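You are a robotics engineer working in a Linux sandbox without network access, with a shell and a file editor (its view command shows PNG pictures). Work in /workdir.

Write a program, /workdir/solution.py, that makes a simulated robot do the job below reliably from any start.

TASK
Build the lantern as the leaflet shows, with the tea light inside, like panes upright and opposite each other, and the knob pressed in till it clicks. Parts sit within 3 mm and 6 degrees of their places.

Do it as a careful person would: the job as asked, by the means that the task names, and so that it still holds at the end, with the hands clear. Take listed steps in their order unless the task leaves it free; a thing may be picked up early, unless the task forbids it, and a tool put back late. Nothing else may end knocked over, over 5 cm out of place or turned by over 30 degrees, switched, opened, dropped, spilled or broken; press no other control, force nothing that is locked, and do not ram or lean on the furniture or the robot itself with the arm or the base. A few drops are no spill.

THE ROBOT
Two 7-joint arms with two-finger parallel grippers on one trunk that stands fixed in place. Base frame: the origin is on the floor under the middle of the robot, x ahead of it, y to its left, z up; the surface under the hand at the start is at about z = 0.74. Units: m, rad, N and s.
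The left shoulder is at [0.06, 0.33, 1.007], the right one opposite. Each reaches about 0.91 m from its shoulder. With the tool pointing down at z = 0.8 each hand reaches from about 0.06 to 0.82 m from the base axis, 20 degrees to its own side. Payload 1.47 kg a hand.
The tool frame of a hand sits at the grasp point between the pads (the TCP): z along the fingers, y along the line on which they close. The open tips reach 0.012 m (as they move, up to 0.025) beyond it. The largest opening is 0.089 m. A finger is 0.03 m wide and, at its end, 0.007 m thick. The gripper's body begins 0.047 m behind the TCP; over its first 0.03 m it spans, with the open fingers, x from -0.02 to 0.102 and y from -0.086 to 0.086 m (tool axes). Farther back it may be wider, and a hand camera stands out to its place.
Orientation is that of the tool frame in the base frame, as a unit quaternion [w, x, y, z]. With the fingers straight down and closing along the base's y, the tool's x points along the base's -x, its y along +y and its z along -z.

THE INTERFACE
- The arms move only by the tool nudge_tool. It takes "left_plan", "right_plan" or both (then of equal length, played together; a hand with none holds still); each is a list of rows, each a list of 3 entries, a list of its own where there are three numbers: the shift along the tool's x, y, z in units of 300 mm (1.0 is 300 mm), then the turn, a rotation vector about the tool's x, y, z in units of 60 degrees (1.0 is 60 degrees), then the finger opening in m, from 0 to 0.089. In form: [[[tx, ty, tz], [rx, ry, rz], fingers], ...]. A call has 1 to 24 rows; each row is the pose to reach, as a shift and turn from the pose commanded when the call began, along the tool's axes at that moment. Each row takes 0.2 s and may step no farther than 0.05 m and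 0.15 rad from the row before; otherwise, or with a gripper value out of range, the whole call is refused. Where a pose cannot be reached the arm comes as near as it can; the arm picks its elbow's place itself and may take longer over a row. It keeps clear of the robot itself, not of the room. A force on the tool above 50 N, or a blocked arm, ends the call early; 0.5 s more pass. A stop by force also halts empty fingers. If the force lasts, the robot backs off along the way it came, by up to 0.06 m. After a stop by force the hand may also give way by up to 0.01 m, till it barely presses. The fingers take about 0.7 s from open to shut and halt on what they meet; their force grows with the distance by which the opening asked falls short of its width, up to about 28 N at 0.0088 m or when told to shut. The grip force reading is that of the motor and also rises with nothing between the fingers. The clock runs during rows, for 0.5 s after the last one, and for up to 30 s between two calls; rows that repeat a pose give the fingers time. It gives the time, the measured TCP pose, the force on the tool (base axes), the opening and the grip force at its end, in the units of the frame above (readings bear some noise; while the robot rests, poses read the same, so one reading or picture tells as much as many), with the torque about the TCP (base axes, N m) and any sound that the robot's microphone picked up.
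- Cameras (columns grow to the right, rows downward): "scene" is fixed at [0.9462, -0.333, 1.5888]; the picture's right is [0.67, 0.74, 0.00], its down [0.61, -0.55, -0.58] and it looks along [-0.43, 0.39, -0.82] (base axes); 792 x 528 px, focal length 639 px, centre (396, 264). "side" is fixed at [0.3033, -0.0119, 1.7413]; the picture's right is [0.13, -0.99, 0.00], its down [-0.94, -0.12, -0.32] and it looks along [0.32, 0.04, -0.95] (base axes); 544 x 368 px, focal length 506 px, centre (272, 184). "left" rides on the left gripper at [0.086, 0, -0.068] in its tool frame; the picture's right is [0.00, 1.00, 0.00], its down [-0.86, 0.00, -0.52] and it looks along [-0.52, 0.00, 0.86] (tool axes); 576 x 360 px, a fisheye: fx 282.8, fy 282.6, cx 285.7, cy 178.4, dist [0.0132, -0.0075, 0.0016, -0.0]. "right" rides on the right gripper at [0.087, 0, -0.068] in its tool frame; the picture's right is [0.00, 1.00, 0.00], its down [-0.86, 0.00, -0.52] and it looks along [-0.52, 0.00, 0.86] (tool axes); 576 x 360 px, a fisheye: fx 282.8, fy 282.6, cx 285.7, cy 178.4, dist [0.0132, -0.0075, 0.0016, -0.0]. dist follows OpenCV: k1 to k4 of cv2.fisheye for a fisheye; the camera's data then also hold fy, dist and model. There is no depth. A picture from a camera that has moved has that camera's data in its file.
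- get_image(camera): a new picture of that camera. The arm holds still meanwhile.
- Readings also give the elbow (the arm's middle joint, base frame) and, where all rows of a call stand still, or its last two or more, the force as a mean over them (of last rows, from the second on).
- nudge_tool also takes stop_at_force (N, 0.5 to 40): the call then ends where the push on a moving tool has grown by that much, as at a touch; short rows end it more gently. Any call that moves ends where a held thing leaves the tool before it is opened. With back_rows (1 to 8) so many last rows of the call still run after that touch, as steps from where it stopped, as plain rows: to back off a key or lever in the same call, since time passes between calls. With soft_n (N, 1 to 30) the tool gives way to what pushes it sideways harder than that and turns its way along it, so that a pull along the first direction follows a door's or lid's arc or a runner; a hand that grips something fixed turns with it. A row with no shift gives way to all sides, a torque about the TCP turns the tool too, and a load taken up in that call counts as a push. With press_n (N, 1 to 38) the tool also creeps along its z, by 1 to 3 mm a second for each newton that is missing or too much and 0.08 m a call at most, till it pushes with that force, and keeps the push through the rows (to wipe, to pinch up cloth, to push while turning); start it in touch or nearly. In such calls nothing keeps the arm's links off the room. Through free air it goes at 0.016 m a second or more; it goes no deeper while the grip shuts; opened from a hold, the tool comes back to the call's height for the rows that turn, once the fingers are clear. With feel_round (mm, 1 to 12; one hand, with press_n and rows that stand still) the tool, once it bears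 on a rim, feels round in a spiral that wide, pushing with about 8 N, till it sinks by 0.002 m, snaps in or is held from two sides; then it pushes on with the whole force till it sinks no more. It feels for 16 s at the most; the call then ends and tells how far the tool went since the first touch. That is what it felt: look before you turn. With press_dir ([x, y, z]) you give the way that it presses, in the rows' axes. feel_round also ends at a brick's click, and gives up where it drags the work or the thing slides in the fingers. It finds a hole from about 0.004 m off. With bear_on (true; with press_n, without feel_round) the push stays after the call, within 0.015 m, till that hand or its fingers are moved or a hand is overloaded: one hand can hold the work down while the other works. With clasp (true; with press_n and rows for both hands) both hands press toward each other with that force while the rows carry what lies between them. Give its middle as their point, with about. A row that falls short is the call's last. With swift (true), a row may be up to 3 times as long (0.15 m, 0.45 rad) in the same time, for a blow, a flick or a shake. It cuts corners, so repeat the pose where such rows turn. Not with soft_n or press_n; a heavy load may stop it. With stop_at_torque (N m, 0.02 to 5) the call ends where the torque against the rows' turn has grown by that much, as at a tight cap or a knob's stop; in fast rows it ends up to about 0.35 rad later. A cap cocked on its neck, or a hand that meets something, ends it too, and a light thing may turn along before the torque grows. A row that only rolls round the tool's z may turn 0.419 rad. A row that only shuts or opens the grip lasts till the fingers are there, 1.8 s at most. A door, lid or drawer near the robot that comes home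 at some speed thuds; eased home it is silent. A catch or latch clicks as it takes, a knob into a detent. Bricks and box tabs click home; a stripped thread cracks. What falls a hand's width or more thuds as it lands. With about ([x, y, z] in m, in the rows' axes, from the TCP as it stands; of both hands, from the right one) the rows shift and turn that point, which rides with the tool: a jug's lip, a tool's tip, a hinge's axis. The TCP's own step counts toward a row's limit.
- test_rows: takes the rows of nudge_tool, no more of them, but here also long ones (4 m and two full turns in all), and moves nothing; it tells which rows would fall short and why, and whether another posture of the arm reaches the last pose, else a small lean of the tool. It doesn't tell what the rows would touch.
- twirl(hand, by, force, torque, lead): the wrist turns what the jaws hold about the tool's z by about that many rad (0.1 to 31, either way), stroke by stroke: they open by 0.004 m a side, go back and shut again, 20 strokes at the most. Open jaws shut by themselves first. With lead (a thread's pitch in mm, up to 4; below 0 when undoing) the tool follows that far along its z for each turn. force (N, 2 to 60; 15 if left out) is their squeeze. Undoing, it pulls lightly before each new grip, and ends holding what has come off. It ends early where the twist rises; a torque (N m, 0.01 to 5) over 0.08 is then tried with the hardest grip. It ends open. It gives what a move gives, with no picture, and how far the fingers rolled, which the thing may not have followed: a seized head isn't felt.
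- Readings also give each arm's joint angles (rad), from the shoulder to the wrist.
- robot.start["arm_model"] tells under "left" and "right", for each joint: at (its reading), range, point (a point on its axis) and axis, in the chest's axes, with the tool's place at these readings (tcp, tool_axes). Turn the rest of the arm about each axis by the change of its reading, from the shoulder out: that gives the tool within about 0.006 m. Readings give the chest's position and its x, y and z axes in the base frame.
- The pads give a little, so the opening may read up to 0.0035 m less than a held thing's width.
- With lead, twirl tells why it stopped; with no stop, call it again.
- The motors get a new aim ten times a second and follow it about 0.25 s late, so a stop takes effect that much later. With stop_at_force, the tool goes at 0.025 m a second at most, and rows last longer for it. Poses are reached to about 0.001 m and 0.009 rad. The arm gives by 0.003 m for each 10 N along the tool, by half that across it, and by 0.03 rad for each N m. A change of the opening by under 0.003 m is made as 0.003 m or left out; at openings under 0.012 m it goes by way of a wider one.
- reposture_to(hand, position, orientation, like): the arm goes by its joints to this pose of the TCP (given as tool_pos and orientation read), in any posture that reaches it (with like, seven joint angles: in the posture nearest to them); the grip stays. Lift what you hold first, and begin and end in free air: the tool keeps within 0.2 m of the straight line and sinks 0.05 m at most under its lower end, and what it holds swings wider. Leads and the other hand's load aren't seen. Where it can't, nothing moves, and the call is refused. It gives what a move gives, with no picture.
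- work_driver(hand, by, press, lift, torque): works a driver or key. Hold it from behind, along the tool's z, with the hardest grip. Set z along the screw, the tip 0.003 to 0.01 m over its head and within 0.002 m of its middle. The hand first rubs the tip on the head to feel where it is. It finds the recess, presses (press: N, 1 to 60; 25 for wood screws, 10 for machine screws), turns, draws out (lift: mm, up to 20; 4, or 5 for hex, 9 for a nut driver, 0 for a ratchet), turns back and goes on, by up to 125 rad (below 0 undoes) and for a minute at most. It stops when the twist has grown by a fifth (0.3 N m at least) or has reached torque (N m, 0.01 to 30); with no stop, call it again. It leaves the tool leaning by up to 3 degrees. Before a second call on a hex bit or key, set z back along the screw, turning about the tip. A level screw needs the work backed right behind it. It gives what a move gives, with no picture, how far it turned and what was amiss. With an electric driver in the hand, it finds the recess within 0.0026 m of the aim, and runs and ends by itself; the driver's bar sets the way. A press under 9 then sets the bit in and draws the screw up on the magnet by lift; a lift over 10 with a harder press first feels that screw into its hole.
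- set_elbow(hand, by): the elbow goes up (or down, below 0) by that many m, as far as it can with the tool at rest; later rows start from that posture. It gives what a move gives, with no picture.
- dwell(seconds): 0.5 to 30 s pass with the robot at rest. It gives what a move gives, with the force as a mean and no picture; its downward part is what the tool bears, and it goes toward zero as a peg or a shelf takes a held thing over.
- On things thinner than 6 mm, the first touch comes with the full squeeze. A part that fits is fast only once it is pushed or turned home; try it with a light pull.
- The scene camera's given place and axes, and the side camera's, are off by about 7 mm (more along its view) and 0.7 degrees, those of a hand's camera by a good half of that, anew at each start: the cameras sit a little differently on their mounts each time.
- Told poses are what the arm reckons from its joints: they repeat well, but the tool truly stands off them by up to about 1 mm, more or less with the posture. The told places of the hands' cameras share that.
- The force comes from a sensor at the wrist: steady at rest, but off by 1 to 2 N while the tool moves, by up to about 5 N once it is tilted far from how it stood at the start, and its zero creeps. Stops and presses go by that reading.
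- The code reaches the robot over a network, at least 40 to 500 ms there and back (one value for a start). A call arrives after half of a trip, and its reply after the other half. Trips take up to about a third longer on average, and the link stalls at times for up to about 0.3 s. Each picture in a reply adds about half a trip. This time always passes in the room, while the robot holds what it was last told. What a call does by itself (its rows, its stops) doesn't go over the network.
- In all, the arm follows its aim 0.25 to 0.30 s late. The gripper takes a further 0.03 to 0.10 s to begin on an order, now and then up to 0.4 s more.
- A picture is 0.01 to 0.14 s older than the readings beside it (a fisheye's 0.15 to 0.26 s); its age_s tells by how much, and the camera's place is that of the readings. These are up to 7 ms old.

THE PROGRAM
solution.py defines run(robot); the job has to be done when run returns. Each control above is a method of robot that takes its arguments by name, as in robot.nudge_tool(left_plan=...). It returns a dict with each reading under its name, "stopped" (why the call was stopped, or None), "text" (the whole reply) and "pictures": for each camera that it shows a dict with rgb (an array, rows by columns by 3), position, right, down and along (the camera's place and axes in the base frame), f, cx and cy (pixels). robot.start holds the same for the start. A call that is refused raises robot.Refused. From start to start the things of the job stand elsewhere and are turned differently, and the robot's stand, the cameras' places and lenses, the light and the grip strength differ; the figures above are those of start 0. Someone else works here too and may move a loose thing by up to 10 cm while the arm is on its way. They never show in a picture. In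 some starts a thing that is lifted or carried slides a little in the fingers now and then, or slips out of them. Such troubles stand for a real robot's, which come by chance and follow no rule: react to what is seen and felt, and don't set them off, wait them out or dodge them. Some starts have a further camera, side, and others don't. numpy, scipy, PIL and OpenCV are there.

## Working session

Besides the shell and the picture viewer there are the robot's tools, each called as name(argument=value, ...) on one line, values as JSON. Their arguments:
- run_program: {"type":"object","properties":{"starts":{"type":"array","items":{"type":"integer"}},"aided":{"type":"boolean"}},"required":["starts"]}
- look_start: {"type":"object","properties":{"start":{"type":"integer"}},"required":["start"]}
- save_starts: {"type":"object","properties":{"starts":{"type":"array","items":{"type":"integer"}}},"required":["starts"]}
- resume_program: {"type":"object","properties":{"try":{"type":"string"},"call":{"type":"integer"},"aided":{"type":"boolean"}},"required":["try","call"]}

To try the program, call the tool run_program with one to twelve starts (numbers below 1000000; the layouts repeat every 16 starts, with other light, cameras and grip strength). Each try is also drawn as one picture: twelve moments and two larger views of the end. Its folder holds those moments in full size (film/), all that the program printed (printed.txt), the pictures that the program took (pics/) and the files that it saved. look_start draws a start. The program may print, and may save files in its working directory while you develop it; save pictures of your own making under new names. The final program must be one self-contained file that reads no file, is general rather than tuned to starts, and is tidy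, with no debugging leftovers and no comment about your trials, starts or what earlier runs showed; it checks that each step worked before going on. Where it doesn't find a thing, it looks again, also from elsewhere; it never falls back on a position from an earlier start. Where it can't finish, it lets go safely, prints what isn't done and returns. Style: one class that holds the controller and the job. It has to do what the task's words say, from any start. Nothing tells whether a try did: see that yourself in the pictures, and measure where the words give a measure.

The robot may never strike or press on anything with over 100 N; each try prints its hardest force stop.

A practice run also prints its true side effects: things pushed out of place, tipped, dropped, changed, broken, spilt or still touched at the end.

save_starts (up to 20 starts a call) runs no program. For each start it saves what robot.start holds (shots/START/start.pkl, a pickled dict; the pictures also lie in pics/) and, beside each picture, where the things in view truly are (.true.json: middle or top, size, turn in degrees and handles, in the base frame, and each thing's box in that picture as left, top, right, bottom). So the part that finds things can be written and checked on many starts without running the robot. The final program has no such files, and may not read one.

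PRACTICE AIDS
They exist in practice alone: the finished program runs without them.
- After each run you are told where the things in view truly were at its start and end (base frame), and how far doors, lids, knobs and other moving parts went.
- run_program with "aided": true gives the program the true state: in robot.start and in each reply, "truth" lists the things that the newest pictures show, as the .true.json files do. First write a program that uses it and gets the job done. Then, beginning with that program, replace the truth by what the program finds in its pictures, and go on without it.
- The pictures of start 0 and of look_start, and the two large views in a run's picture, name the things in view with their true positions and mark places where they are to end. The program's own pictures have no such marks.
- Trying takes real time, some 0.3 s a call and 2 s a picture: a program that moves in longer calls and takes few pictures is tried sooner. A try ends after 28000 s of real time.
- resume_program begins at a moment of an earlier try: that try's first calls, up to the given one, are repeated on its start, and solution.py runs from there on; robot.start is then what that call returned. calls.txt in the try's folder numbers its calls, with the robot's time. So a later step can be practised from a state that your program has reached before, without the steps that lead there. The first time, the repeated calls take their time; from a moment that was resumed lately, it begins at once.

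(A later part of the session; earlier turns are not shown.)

View /workdir/view/scenes0.png

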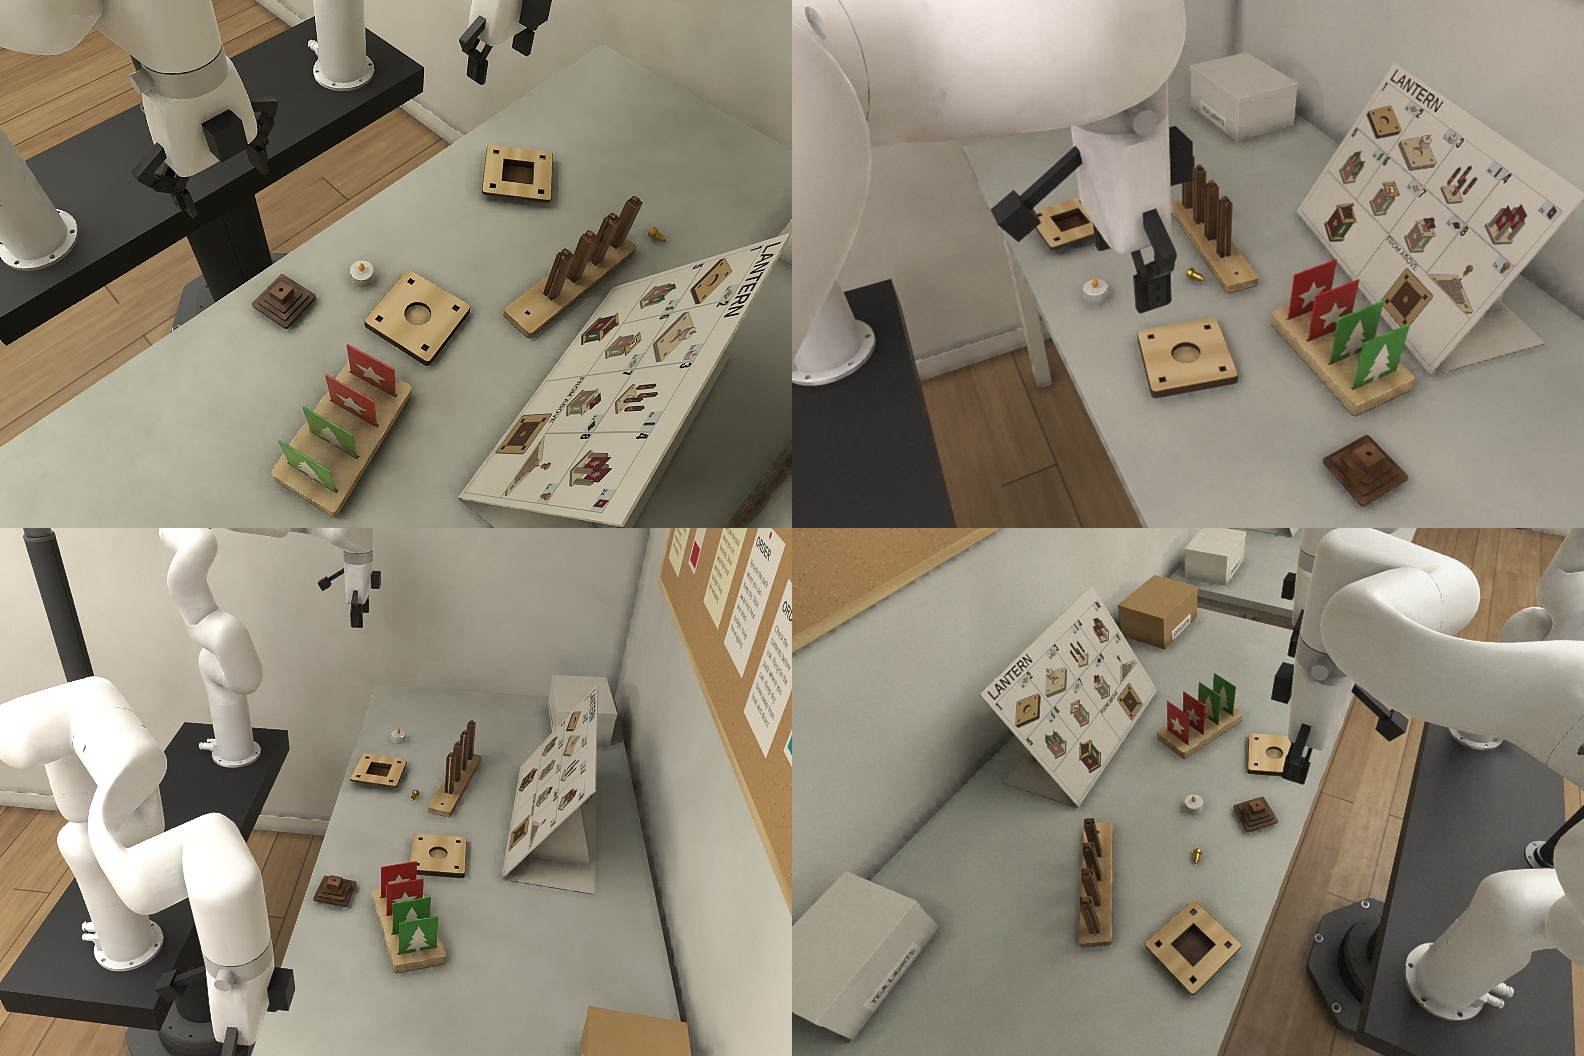

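View /workdir/view/scenes1.png

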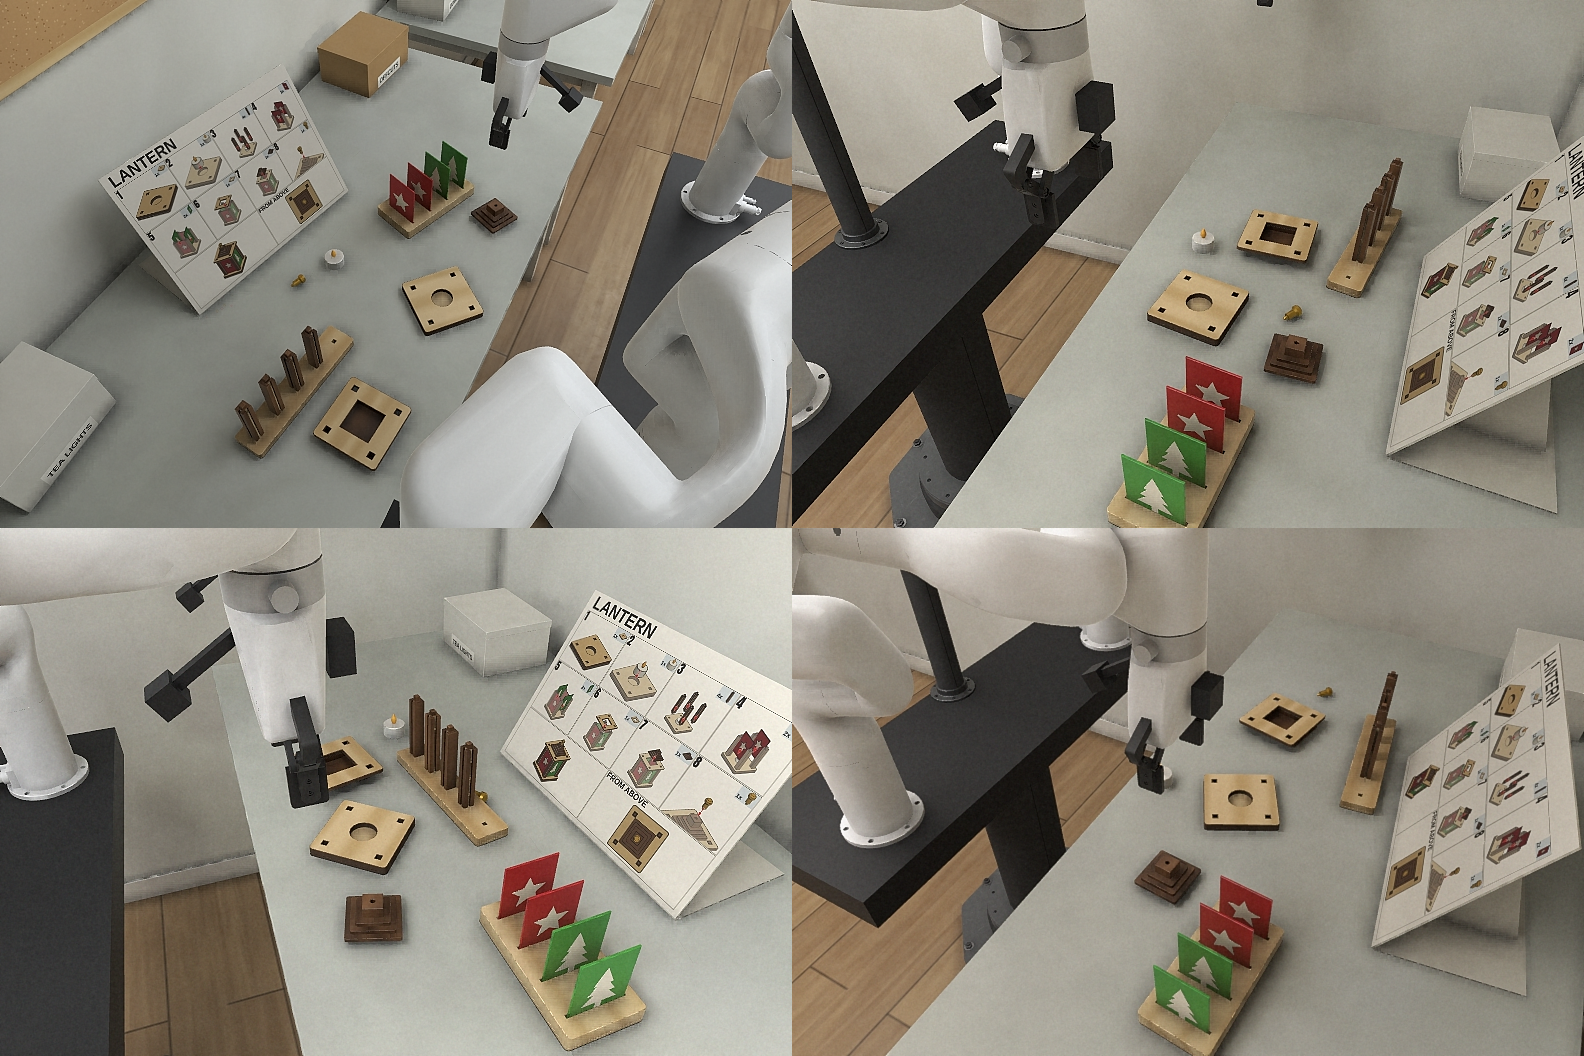

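View /workdir/view/scenes2.png

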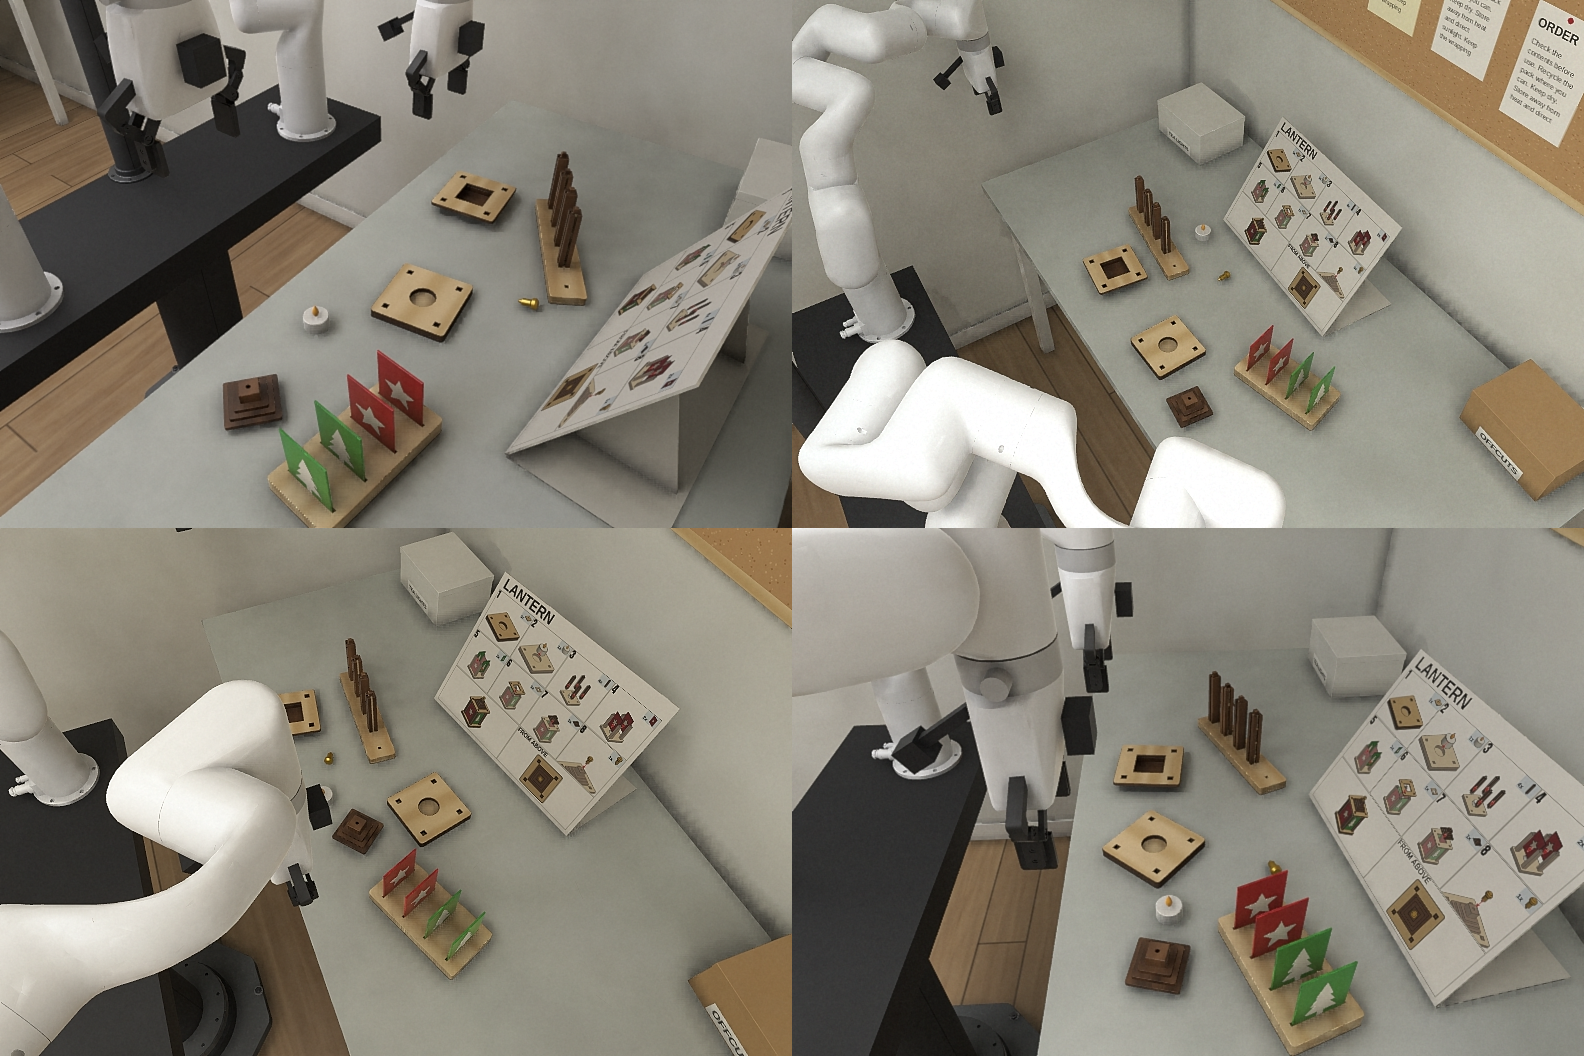

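View /workdir/view/scenes3.png

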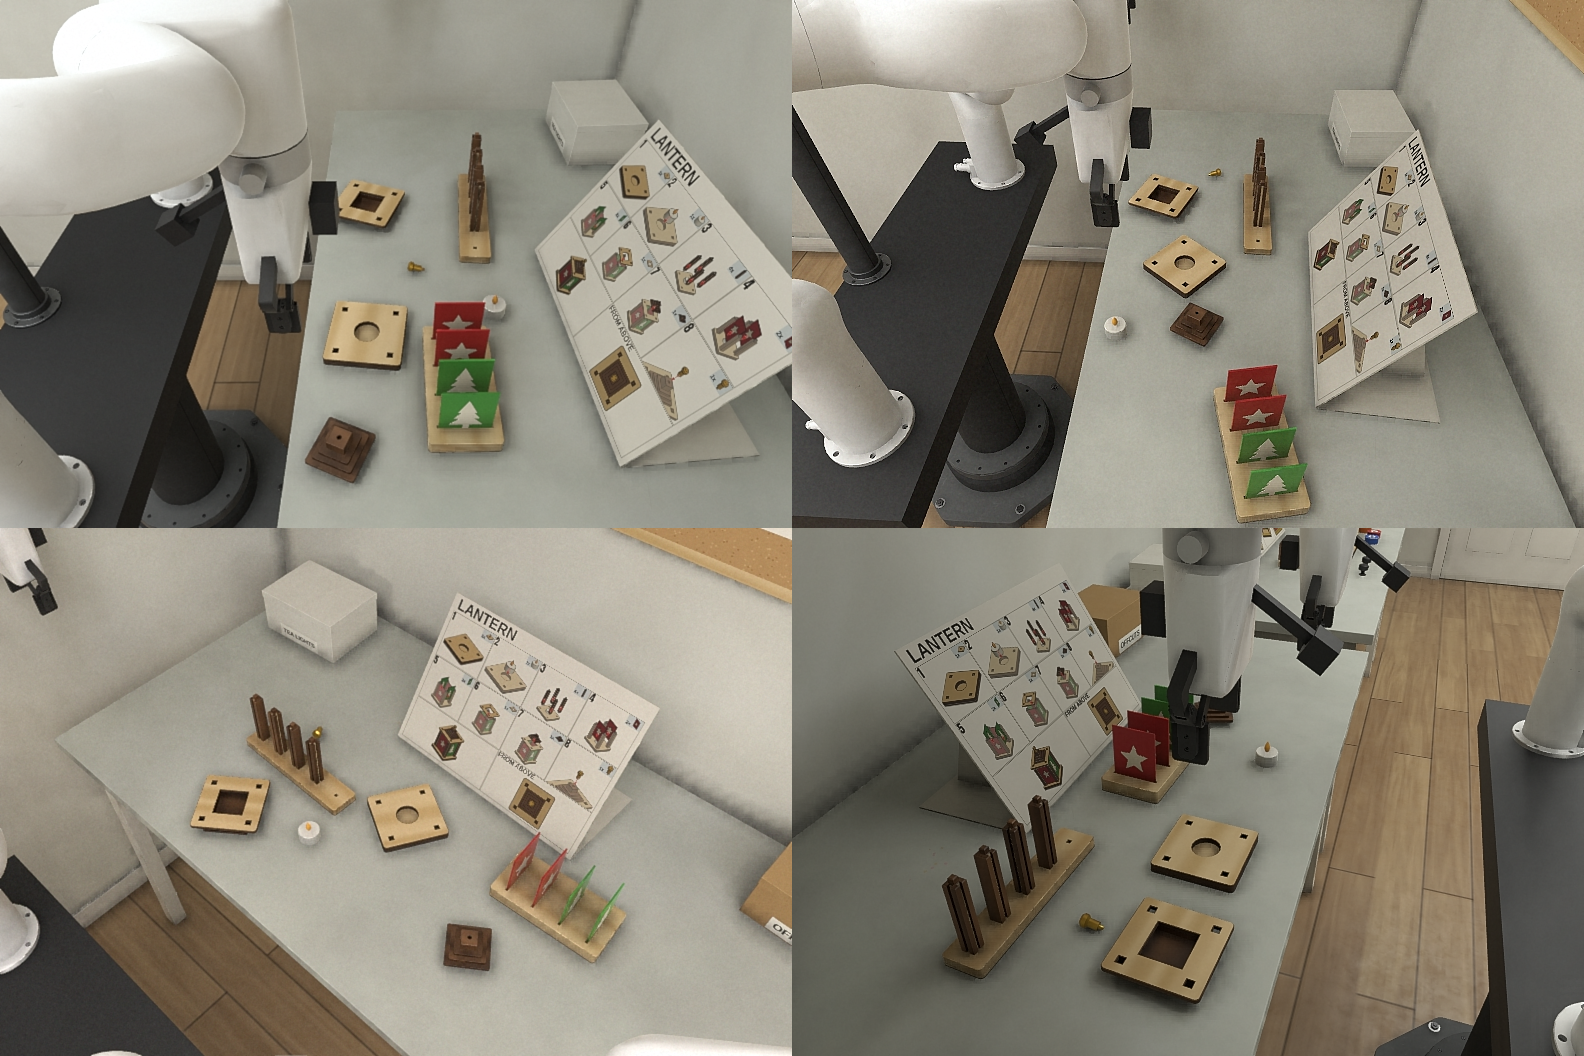

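```bash
cd /workdir; cat > dev/lib0.py <<'E'
import numpy as np, cv2, pickle, time
from scipy.spatial.transform import Rotation as Rot
def q2R(q): return Rot.from_quat([q[1],q[2],q[3],q[0]]).as_matrix()
def R2q(R):
    q=Rot.from_matrix(R).as_quat(); return [float(q[3]),float(q[0]),float(q[1]),float(q[2])]
def Rz(a): return Rot.from_rotvec([0,0,a]).as_matrix()
def Ry(a): return Rot.from_rotvec([0,a,0]).as_matrix()
def Rx(a): return Rot.from_rotvec([a,0,0]).as_matrix()
DOWN=np.diag([-1.,1,-1])
def down(yaw=0,pitch=0): return Rz(np.radians(yaw))@DOWN@Ry(np.radians(pitch))
class B:
    def __init__(s,robot):
        s.r=robot; s.last=robot.start; s.n=0
        s.cmd={h:s.pose(h) for h in('left','right')}
        s.grip={h:min(0.089,robot.start[h+'_width']) for h in('left','right')}
    def pose(s,h): return np.array(s.last[h+'_tool_pos']),q2R(s.last[h+'_orientation'])
    def move(s,h,p=None,R=None,w=None,step=0.04,astep=0.13,hold=0,**kw):
        p0,R0=s.cmd[h]
        p=p0 if p is None else np.array(p,float); R=R0 if R is None else R
        if w is not None: s.grip[h]=w
        rv=Rot.from_matrix(R0.T@R).as_rotvec()
        n=max(1,int(np.ceil(max(np.linalg.norm(p-p0)/step,np.linalg.norm(rv)/astep))))
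        way=[(p0+(p-p0)*k/n,R0@Rot.from_rotvec(rv*k/n).as_matrix()) for k in range(1,n+1)]
        way+=[way[-1]]*hold
        while way:
            part,way=way[:24],way[24:]
            pc,Rc=s.cmd[h]
            rows=[[(Rc.T@(a-pc)/0.3).tolist(),(Rot.from_matrix(Rc.T@b).as_rotvec()/(np.pi/3)).tolist(),s.grip[h]] for a,b in part]
            s.last=s.r.nudge_tool(**{h+'_plan':rows},**kw)
            s.cmd[h]=part[-1]
            if s.last['stopped']:
                print('STOP',s.last['stopped']); s.cmd[h]=s.pose(h); break
        pm,Rm=s.pose(h)
        print(h,'t',s.last['t'],'aim',p.round(4),'err mm',((pm-p)*1e3).round(1),'deg',np.degrees(Rot.from_matrix(Rm@R.T).as_rotvec()).round(2),'F',s.last[h+'_wrist_force'],'w',s.last[h+'_width'],'g',s.last[h+'_gripper_force'],'q',s.last[h+'_joint angles'],list(s.last.get('pictures',{})))
        return s.last
    def pic(s,c,name):
        r=s.r.get_image(camera=c)
        pickle.dump(r,open(f'{name}.pkl','wb'))
        return r
    def cam_at(s,h,campos,R):
        s.move(h,np.array(campos)-R@np.array([0.0865,0,-0.068]),R)
E
cat dev/lib0.py > solution.py; cat >> solution.py <<'E'
def run(robot):
    b=B(robot)
    print(robot.start.keys())
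    print(robot.start.get('truth'))
    r=b.move('right',[0.6,-0.05,1.05],down(0,0))
    print(r['text']); print(r.keys())
    r=b.pic('right','a0'); print(r['text']); print(r.keys())
    b.move('right',[0.70,0.05,1.0],down(0,-20)); b.pic('right','a1')
    b.move('right',[0.76,0.14,1.03],down(0,-20)); b.pic('right','a2')
    b.move('right',[0.76,-0.04,1.03],down(0,-20)); b.pic('right','a3')
    b.move('right',[0.74,-0.04,0.93],down(0,-20)); b.pic('right','a4')
    b.move('right',[0.74,0.08,0.93],down(0,-20)); b.pic('right','a5')
    b.move('right',[0.6,0.035,0.93],down(0,0)); b.pic('right','a6')
    b.move('right',[0.6,0.035,0.81],down(0,0)); b.pic('right','a7')
    b.move('right',[0.48,0.02,0.81],down(0,0)); b.pic('right','a8')
    b.move('right',[0.436,-0.1,0.81],down(0,0)); b.pic('right','a9')
    b.move('right',[0.436,-0.1,0.95],down(0,0))
    b.move('right',[0.66,-0.16,0.92],down(0,0)); b.pic('right','a10')
    b.move('right',[0.6,-0.3,0.92],down(70,0)); b.pic('right','a11')
    b.move('left',[0.71,0.29,0.92],down(0,0)); b.pic('left','a12')
    b.move('left',[0.65,0.29,0.86],down(0,-20)); b.pic('left','a13')
    b.move('left',[0.503,0.368,0.82],down(0,0)); b.pic('left','a14')
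    b.move('left',[0.6,0.45,0.95],down(0,0))
    b.move('left',[0.75,0.45,0.95],down(0,0))
    b.move('left',[0.75,0.45,0.79],down(0,0)); b.pic('left','a15')
E
```

```text
(no output)
```

run_program(starts=[0], aided=true)

```text
start 0: the program ran to its end; ended at 36 s after 35 calls; force stops 0; side effects: none; picture: runs/002_start0/film.png
truly, at the start (base frame, m): lantern base middle [0.594, 0.035, 0.747], turned 102.0 degrees; grooved post middle [0.716, 0.367, 0.808], turned 87.0 degrees; grooved post middle [0.714, 0.315, 0.808], turned 177.0 degrees; grooved post middle [0.711, 0.263, 0.808], turned 87.0 degrees; grooved post middle [0.709, 0.211, 0.808], turned 177.0 degrees; battery tea light middle [0.479, 0.021, 0.76], turned -19.0 degrees; red star pane middle [0.639, -0.095, 0.797], turned 17.0 degrees; green tree pane middle [0.67, -0.191, 0.797], turned 17.0 degrees; red star pane middle [0.654, -0.143, 0.797], turned 17.0 degrees; green tree pane middle [0.685, -0.238, 0.797], turned 17.0 degrees; top frame middle [0.503, 0.368, 0.757], turned -52.0 degrees; lantern roof middle [0.436, -0.101, 0.76], turned 102.0 degrees; brass knob middle [0.751, 0.442, 0.747], turned 65.0 degrees; frame rest middle [0.503, 0.368, 0.747], turned -52.0 degrees; post block middle [0.711, 0.263, 0.748], turned -93.0 degrees; pane block middle [0.662, -0.166, 0.751], turned -73.0 degrees
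truly, at the end (base frame, m): lantern base middle [0.594, 0.035, 0.747], turned 102.0 degrees; grooved post middle [0.716, 0.367, 0.808], turned 87.0 degrees; grooved post middle [0.714, 0.315, 0.808], turned 177.0 degrees; grooved post middle [0.711, 0.263, 0.808], turned 87.0 degrees; grooved post middle [0.709, 0.211, 0.808], turned 177.0 degrees; battery tea light middle [0.479, 0.021, 0.76], turned -19.0 degrees; red star pane middle [0.639, -0.095, 0.797], turned 17.0 degrees; green tree pane middle [0.67, -0.191, 0.797], turned 17.0 degrees; red star pane middle [0.654, -0.143, 0.797], turned 17.0 degrees; green tree pane middle [0.685, -0.238, 0.797], turned 17.0 degrees; top frame middle [0.503, 0.368, 0.757], turned -52.0 degrees; lantern roof middle [0.387, -0.146, 0.76], turned 90.0 degrees; brass knob middle [0.751, 0.442, 0.747], turned 65.0 degrees; post block middle [0.711, 0.263, 0.748], turned -93.0 degrees; pane block middle [0.662, -0.166, 0.751], turned -73.0 degrees; frame rest middle [0.503, 0.368, 0.747], turned -52.0 degrees
.773, 1.653, 0.475, 0.709, -3.065] []
right t 11.6 aim [0.74 0.08 0.93] err mm [-51.3 -78.7 -24.8] deg [ 0.13 -0.04 -0.09] F [0.0, 0.1, -0.2] w 0.0889 g 0.1 q [0.951, 0.768, -0.611, 1.361, 0.319, 0.822, -2.773] []
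right t 14.0 aim [0.6   0.035 0.93 ] err mm [-51.3 -76.9 -25.7] deg [ 0.11 -0.34  0.  ] F [-0.2, 0.1, -0.1] w 0.0889 g 0.1 q [1.075, 0.45, -0.639, 1.728, 0.304, 1.059, -2.806] []
right t 15.4 aim [0.6   0.035 0.81 ] err mm [-50.8 -77.2 -25.7] deg [ 0.   -0.11  0.  ] F [0.0, 0.2, 0.1] w 0.0889 g 0.0 q [1.012, 0.641, -0.546, 1.81, 0.44, 0.813, -2.894] []
right t 17.0 aim [0.48 0.02 0.81] err mm [-51.6 -77.5 -26. ] deg [ 0.   -0.23  0.  ] F [0.1, 0.1, 0.0] w 0.0889 g 0.0 q [1.258, 0.337, -0.611, 2.279, 0.337, 0.607, -2.745] []
right t 18.6 aim [ 0.436 -0.1    0.81 ] err mm [-52.3 -77.3 -25.9] deg [ 0.11 -0.11  0.  ] F [-0.3, 0.4, 0.4] w 0.0889 g 0.1 q [1.203, 0.012, -0.759, 2.655, 0.021, 0.475, -2.717] []
right t 20.2 aim [ 0.436 -0.1    0.95 ] err mm [-51.1 -77.7 -26.1] deg [ 0.11 -0.23 -0.11] F [0.1, 0.3, -0.3] w 0.0889 g 0.0 q [1.159, -0.421, -0.679, 2.492, -0.311, 1.002, -2.447] []
right t 22.1 aim [ 0.66 -0.16  0.92] err mm [-51.3 -77.9 -26.6] deg [0.   0.11 0.  ] F [-0.1, 0.6, 0.3] w 0.0889 g 0.1 q [0.431, 0.374, -0.3, 1.791, 0.129, 1.0, -3.061] []
right t 24.4 aim [ 0.6  -0.3   0.92] err mm [-28.4 -23.  -25.5] deg [  0.2   -0.28 -26.93] F [-0.1, 0.3, -0.3] w 0.0889 g 0.2 q [-1.035, 1.667, 1.979, 1.878, -1.543, 1.983, -3.063] []
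left t 26.7 aim [0.71 0.29 0.92] err mm [-0.1  0.1 -0.4] deg [0.   0.11 0.  ] F [0.4, -0.2, -0.1] w 0.0889 g 0.0 q [2.663, -0.899, -2.18, 1.168, -0.709, 1.403, -2.749] []
left t 28.2 aim [0.65 0.29 0.86] err mm [-0.3  0.4 -0.3] deg [0.09 0.08 0.13] F [0.2, 0.2, 0.0] w 0.0889 g 0.0 q [2.288, -0.597, -2.14, 1.991, -0.925, 0.62, -2.443] []
left t 30.0 aim [0.503 0.368 0.82 ] err mm [-0.5 -0.2  0.3] deg [-0.23  0.    0.  ] F [0.2, 0.0, 0.4] w 0.0889 g 0.0 q [1.824, -0.48, -1.887, 2.288, -0.648, 0.805, -2.759] []
left t 31.9 aim [0.6  0.45 0.95] err mm [-0.2 -0.2 -0.4] deg [-0.34  0.23  0.11] F [0.0, 0.0, 0.4] w 0.0889 g 0.1 q [1.976, -0.609, -1.934, 1.686, -0.588, 1.272, -2.974] []
left t 33.9 aim [0.75 0.45 0.95] err mm [-7.9  0.1 -0.2] deg [-0.11  0.11  0.11] F [0.4, 0.0, 0.0] w 0.0889 g 0.0 q [2.691, -1.229, -1.721, 0.511, -1.269, 1.798, -3.07] []
left t 35.4 aim [0.75 0.45 0.79] err mm [-8.6 -0.5 -1. ] deg [-0.11  0.11  0.  ] F [-0.1, -0.2, 0.4] w 0.0889 g 0.1 q [2.449, -1.421, -1.761, 0.955, -1.337, 1.506, -2.901] []
```

```bash
cd /workdir; ls runs/002_start0 runs/002_start0/pics; cut -c1-700 runs/002_start0/printed.txt | head -70; cat runs/002_start0/calls.txt | cut -c1-200 | head -20
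```

```text
runs/002_start0:
a0.pkl
a1.pkl
a10.pkl
a11.pkl
a12.pkl
a13.pkl
a14.pkl
a15.pkl
a2.pkl
a3.pkl
a4.pkl
a5.pkl
a6.pkl
a7.pkl
a8.pkl
a9.pkl
calls.txt
film
film.png
pics
printed.txt
solution.py

runs/002_start0/pics:
000_left.json
000_left.png
000_right.json
000_right.png
000_scene.json
000_scene.png
000_side.json
000_side.png
002_right.json
002_right.png
004_right.json
004_right.png
006_right.json
006_right.png
009_right.json
009_right.png
011_right.json
011_right.png
013_right.json
013_right.png
016_right.json
016_right.png
018_right.json
018_right.png
020_right.json
020_right.png
022_right.json
022_right.png
026_right.json
026_right.png
028_right.json
028_right.png
031_left.json
031_left.png
033_left.json
033_left.png
035_left.json
035_left.png
040_left.json
040_left.png
dict_keys(['stopped', 'text', 't', 'left_tool_pos', 'left_orientation', 'left_wrist_force', 'left_wrist_torque', 'left_width', 'left_gripper_force', 'left_joint angles', 'left_elbow', 'right_tool_pos', 'right_orientation', 'right_wrist_force', 'right_wrist_torque', 'right_width', 'right_gripper_force', 'right_joint angles', 'right_elbow', 'chest position', 'chest axes', 'truth', 'pictures', 'arm_model'])
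[{'name': 'lantern base', 'centre': [0.594, 0.035, 0.747], 'size': [0.12, 0.12, 0.014], 'yaw': 102.0, 'tilt': 0, 'foot_top_z': [0.74, 0.754]}, {'name': 'grooved post', 'centre': [0.716, 0.367, 0.808], 'size': [0.018, 0.018, 0.121], 'yaw': 87.0, 'tilt': 0, 'foot_top_z': [0.748, 0.869]}, {'name': 'grooved post', 'centre': [0.714, 0.315, 0.808], 'size': [0.018, 0.018, 0.121], 'yaw': 177.0, 'tilt': 0, 'foot_top_z': [0.748, 0.869]}, {'name': 'grooved post', 'centre': [0.711, 0.263, 0.808], 'size': [0.018, 0.018, 0.121], 'yaw': 87.0, 'tilt': 0, 'foot_top_z': [0.748, 0.869]}, {'name': 'grooved post', 'centre': [0.709, 0.211, 0.808], 'size': [0.018, 0.018, 0.121], 'yaw': 177.0, 'tilt': 0, 'foot_top_
right t 1.6 aim [ 0.6  -0.05  1.05] err mm [0.4 0.2 1.1] deg [0.   0.11 0.11] F [-0.1, 0.3, 0.8] w 0.0889 g 0.1 q [0.99, 0.635, -0.864, 1.105, 0.468, 1.59, -2.901] []
t: 1.6
left_tool_pos: [0.4699, 0.3038, 1.0132]
left_orientation: [0.001, 0.0, 1.0, 0.0]
left_wrist_force: [-0.2, 0.3, 0.1]
left_wrist_torque: [-0.05, -0.03, 0.01]
left_width: 0.0889
left_gripper_force: 0.0
left_joint angles: [1.304, -0.513, -1.035, 2.122, -0.45, 1.323, -2.693]
left_elbow: [0.0719, 0.4579, 1.2752]
right_tool_pos: [0.6004, -0.0498, 1.0511]
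right_orientation: [-0.001, -0.001, 1.0, 0.0]
right_wrist_force: [-0.1, 0.3, 0.8]
right_wrist_torque: [-0.03, -0.02, 0.0]
right_width: 0.0889
right_gripper_force: 0.1
right_joint angles: [0.99, 0.635, -0.864, 1.105, 0.468, 1.59, -2.901]
right_elbow: [0.2041, -0.1838, 1.2228]
right joints allow a turn about the tool's z of: [6.109, -0.175]
chest position: [-0.0001, -0.0, 1.0071]
chest axes: [[1.0, 0.0001, 0.0001], [-0.0001, 1.0, 0.0], [-0.0001, 0.0, 1.0]]
dict_keys(['stopped', 'text', 't', 'left_tool_pos', 'left_orientation', 'left_wrist_force', 'left_wrist_torque', 'left_width', 'left_gripper_force', 'left_joint angles', 'left_elbow', 'right_tool_pos', 'right_orientation', 'right_wrist_force', 'right_wrist_torque', 'right_width', 'right_gripper_force', 'right_joint angles', 'right_elbow', "right joints allow a turn about the tool's z of", 'chest position', 'chest axes', 'truth', 'pictures'])
taken
dict_keys(['stopped', 'text', 'taken', 'truth', 'pictures'])
right t 3.4 aim [0.7  0.05 1.  ] err mm [ 0.2 -0.3 -0.5] deg [ 0.04  0.19 -0.23] F [0.3, 0.1, -0.3] w 0.0889 g 0.0 q [0.93, 0.962, -0.836, 0.806, 0.527, 1.248, -2.754] []
right t 4.5 aim [0.76 0.14 1.03] err mm [-51.9 -77.7 -26.4] deg [ 0.13 -0.04 -0.09] F [0.1, -0.5, -0.3] w 0.0889 g 0.0 q [0.785, 1.089, -0.789, 0.478, 0.534, 1.381, -2.683] []
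right t 7.2 aim [ 0.76 -0.04  1.03] err mm [-51.  -77.  -25.7] deg [ 0.13 -0.04 -0.09] F [0.0, 0.1, -0.3] w 0.0889 g 0.0 q [0.972, 0.646, -0.89, 1.386, 0.473, 0.997, -3.056] []
right t 9.4 aim [ 0.74 -0.04  0.93] err mm [-51.2 -77.2 -25.9] deg [ 0.13 -0.04 -0.09] F [0.1, 0.1, -0.3] w 0.0889 g 0.0 q [0.984, 0.641, -0.773, 1.653, 0.475, 0.709, -3.065] []
right t 11.6 aim [0.74 0.08 0.93] err mm [-51.3 -78.7 -24.8] deg [ 0.13 -0.04 -0.09] F [0.0, 0.1, -0.2] w 0.0889 g 0.1 q [0.951, 0.768, -0.611, 1.361, 0.319, 0.822, -2.773] []
right t 14.0 aim [0.6   0.035 0.93 ] err mm [-51.3 -76.9 -25.7] deg [ 0.11 -0.34  0.  ] F [-0.2, 0.1, -0.1] w 0.0889 g 0.1 q [1.075, 0.45, -0.639, 1.728, 0.304, 1.059, -2.806] []
right t 15.4 aim [0.6   0.035 0.81 ] err mm [-50.8 -77.2 -25.7] deg [ 0.   -0.11  0.  ] F [0.0, 0.2, 0.1] w 0.0889 g 0.0 q [1.012, 0.641, -0.546, 1.81, 0.44, 0.813, -2.894] []
right t 17.0 aim [0.48 0.02 0.81] err mm [-51.6 -77.5 -26. ] deg [ 0.   -0.23  0.  ] F [0.1, 0.1, 0.0] w 0.0889 g 0.0 q [1.258, 0.337, -0.611, 2.279, 0.337, 0.607, -2.745] []
right t 18.6 aim [ 0.436 -0.1    0.81 ] err mm [-52.3 -77.3 -25.9] deg [ 0.11 -0.11  0.  ] F [-0.3, 0.4, 0.4] w 0.0889 g 0.1 q [1.203, 0.012, -0.759, 2.655, 0.021, 0.475, -2.717] []
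right t 20.2 aim [ 0.436 -0.1    0.95 ] err mm [-51.1 -77.7 -26.1] deg [ 0.11 -0.23 -0.11] F [0.1, 0.3, -0.3] w 0.0889 g 0.0 q [1.159, -0.421, -0.679, 2.492, -0.311, 1.002, -2.447] []
right t 22.1 aim [ 0.66 -0.16  0.92] err mm [-51.3 -77.9 -26.6] deg [0.   0.11 0.  ] F [-0.1, 0.6, 0.3] w 0.0889 g 0.1 q [0.431, 0.374, -0.3, 1.791, 0.129, 1.0, -3.061] []
right t 24.4 aim [ 0.6  -0.3   0.92] err mm [-28.4 -23.  -25.5] deg [  0.2   -0.28 -26.93] F [-0.1, 0.3, -0.3] w 0.0889 g 0.2 q [-1.035, 1.667, 1.979, 1.878, -1.543, 1.983, -3.063] []
left t 26.7 aim [0.71 0.29 0.92] err mm [-0.1  0.1 -0.4] deg [0.   0.11 0.  ] F [0.4, -0.2, -0.1] w 0.0889 g 0.0 q [2.663, -0.899, -2.18, 1.168, -0.709, 1.403, -2.749] []
left t 28.2 aim [0.65 0.29 0.86] err mm [-0.3  0.4 -0.3] deg [0.09 0.08 0.13] F [0.2, 0.2, 0.0] w 0.0889 g 0.0 q [2.288, -0.597, -2.14, 1.991, -0.925, 0.62, -2.443] []
left t 30.0 aim [0.503 0.368 0.82 ] err mm [-0.5 -0.2  0.3] deg [-0.23  0.    0.  ] F [0.2, 0.0, 0.4] w 0.0889 g 0.0 q [1.824, -0.48, -1.887, 2.288, -0.648, 0.805, -2.759] []
left t 31.9 aim [0.6  0.45 0.95] err mm [-0.2 -0.2 -0.4] deg [-0.34  0.23  0.11] F [0.0, 0.0, 0.4] w 0.0889 g 0.1 q [1.976, -0.609, -1.934, 1.686, -0.588, 1.272, -2.974] []
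left t 33.9 aim [0.75 0.45 0.95] err mm [-7.9  0.1 -0.2] deg [-0.11  0.11  0.11] F [0.4, 0.0, 0.0] w 0.0889 g 0.0 q [2.691, -1.229, -1.721, 0.511, -1.269, 1.798, -3.07] []
left t 35.4 aim [0.75 0.45 0.79] err mm [-8.6 -0.5 -1. ] deg [-0.11  0.11  0.  ] F [-0.1, -0.2, 0.4] w 0.0889 g 0.1 q [2.449, -1.421, -1.761, 0.955, -1.337, 1.506, -2.901] []
1 1.6 s nudge_tool
2 1.7 s get_image
3 3.4 s nudge_tool
4 3.5 s get_image
5 4.5 s nudge_tool
6 4.6 s get_image
7 7.2 s nudge_tool
8 7.3 s get_image
9 9.4 s nudge_tool
10 9.5 s get_image
11 11.6 s nudge_tool
12 11.7 s get_image
13 14.0 s nudge_tool
14 14.1 s get_image
15 15.4 s nudge_tool
16 15.5 s get_image
17 17.0 s nudge_tool
18 17.1 s get_image
19 18.6 s nudge_tool
20 18.7 s get_image
```

View /workdir/runs/002_start0/film.png

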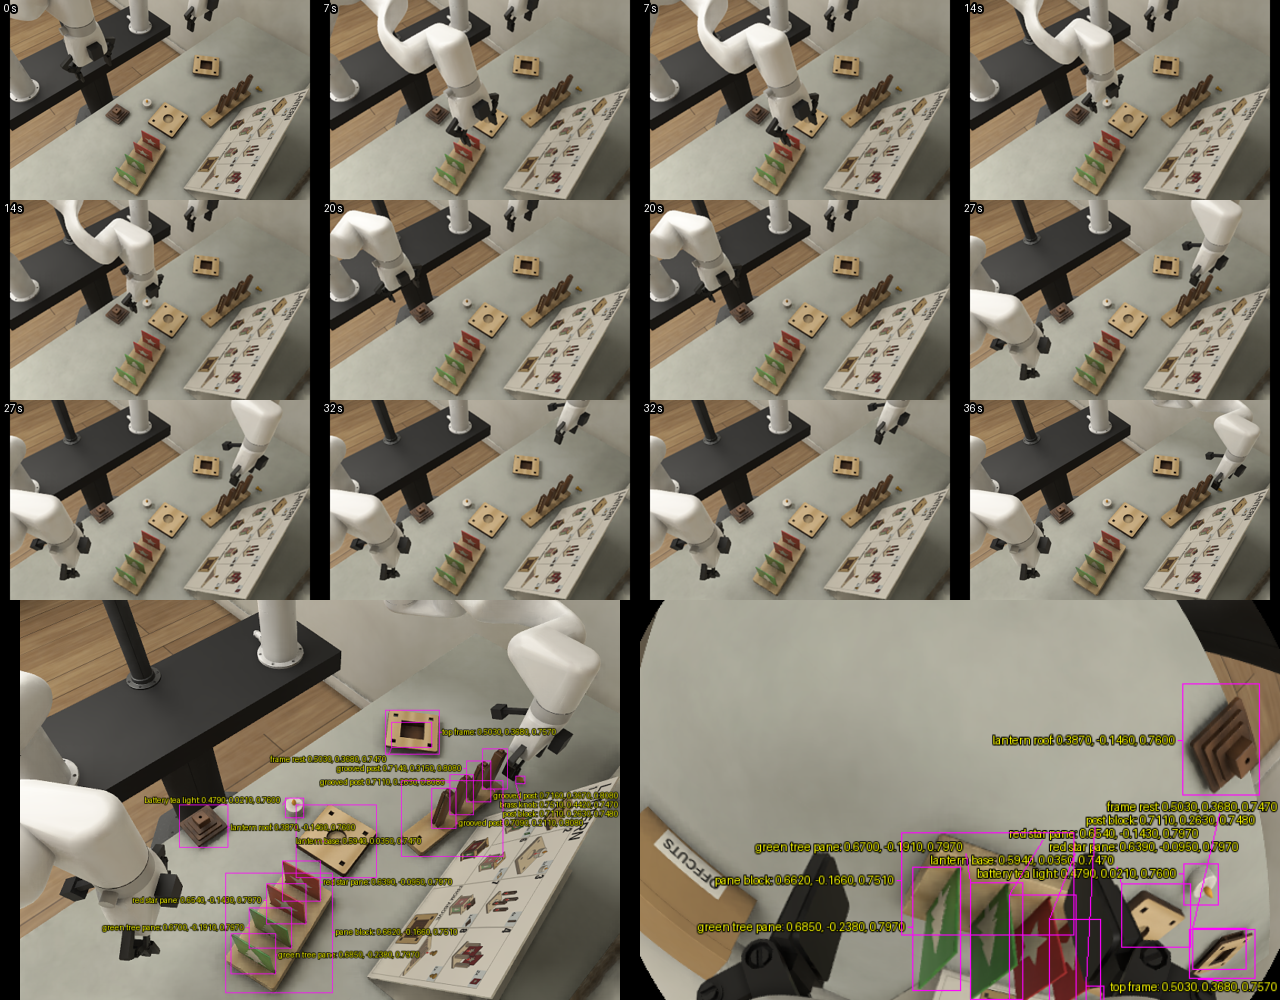

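```bash
cd /workdir; cat > dev/mont.py <<'E'
import sys,cv2,numpy as np
# mont.py out scale cols files...
out,sc,cols=sys.argv[1],float(sys.argv[2]),int(sys.argv[3])
ims=[]
for f in sys.argv[4:]:
    i=cv2.imread(f); i=cv2.resize(i,None,fx=sc,fy=sc,interpolation=cv2.INTER_CUBIC if sc>1 else cv2.INTER_AREA)
    cv2.putText(i,f.split('/')[-1],(4,14),0,0.5,(255,255,0),1); ims.append(i)
H=max(i.shape[0] for i in ims);W=max(i.shape[1] for i in ims)
rows=(len(ims)+cols-1)//cols
o=np.zeros((rows*H,cols*W,3),np.uint8)
for k,i in enumerate(ims): o[(k//cols)*H:(k//cols)*H+i.shape[0],(k%cols)*W:(k%cols)*W+i.shape[1]]=i
cv2.imwrite(out,o)
E
P=runs/002_start0/pics; python3 dev/mont.py view/a.png 1.5 2 $P/004_right.png $P/006_right.png $P/013_right.png $P/018_right.png; python3 dev/mont.py view/b.png 1.5 2 $P/031_left.png $P/033_left.png $P/035_left.png $P/040_left.png
```

```text
(no output)
```

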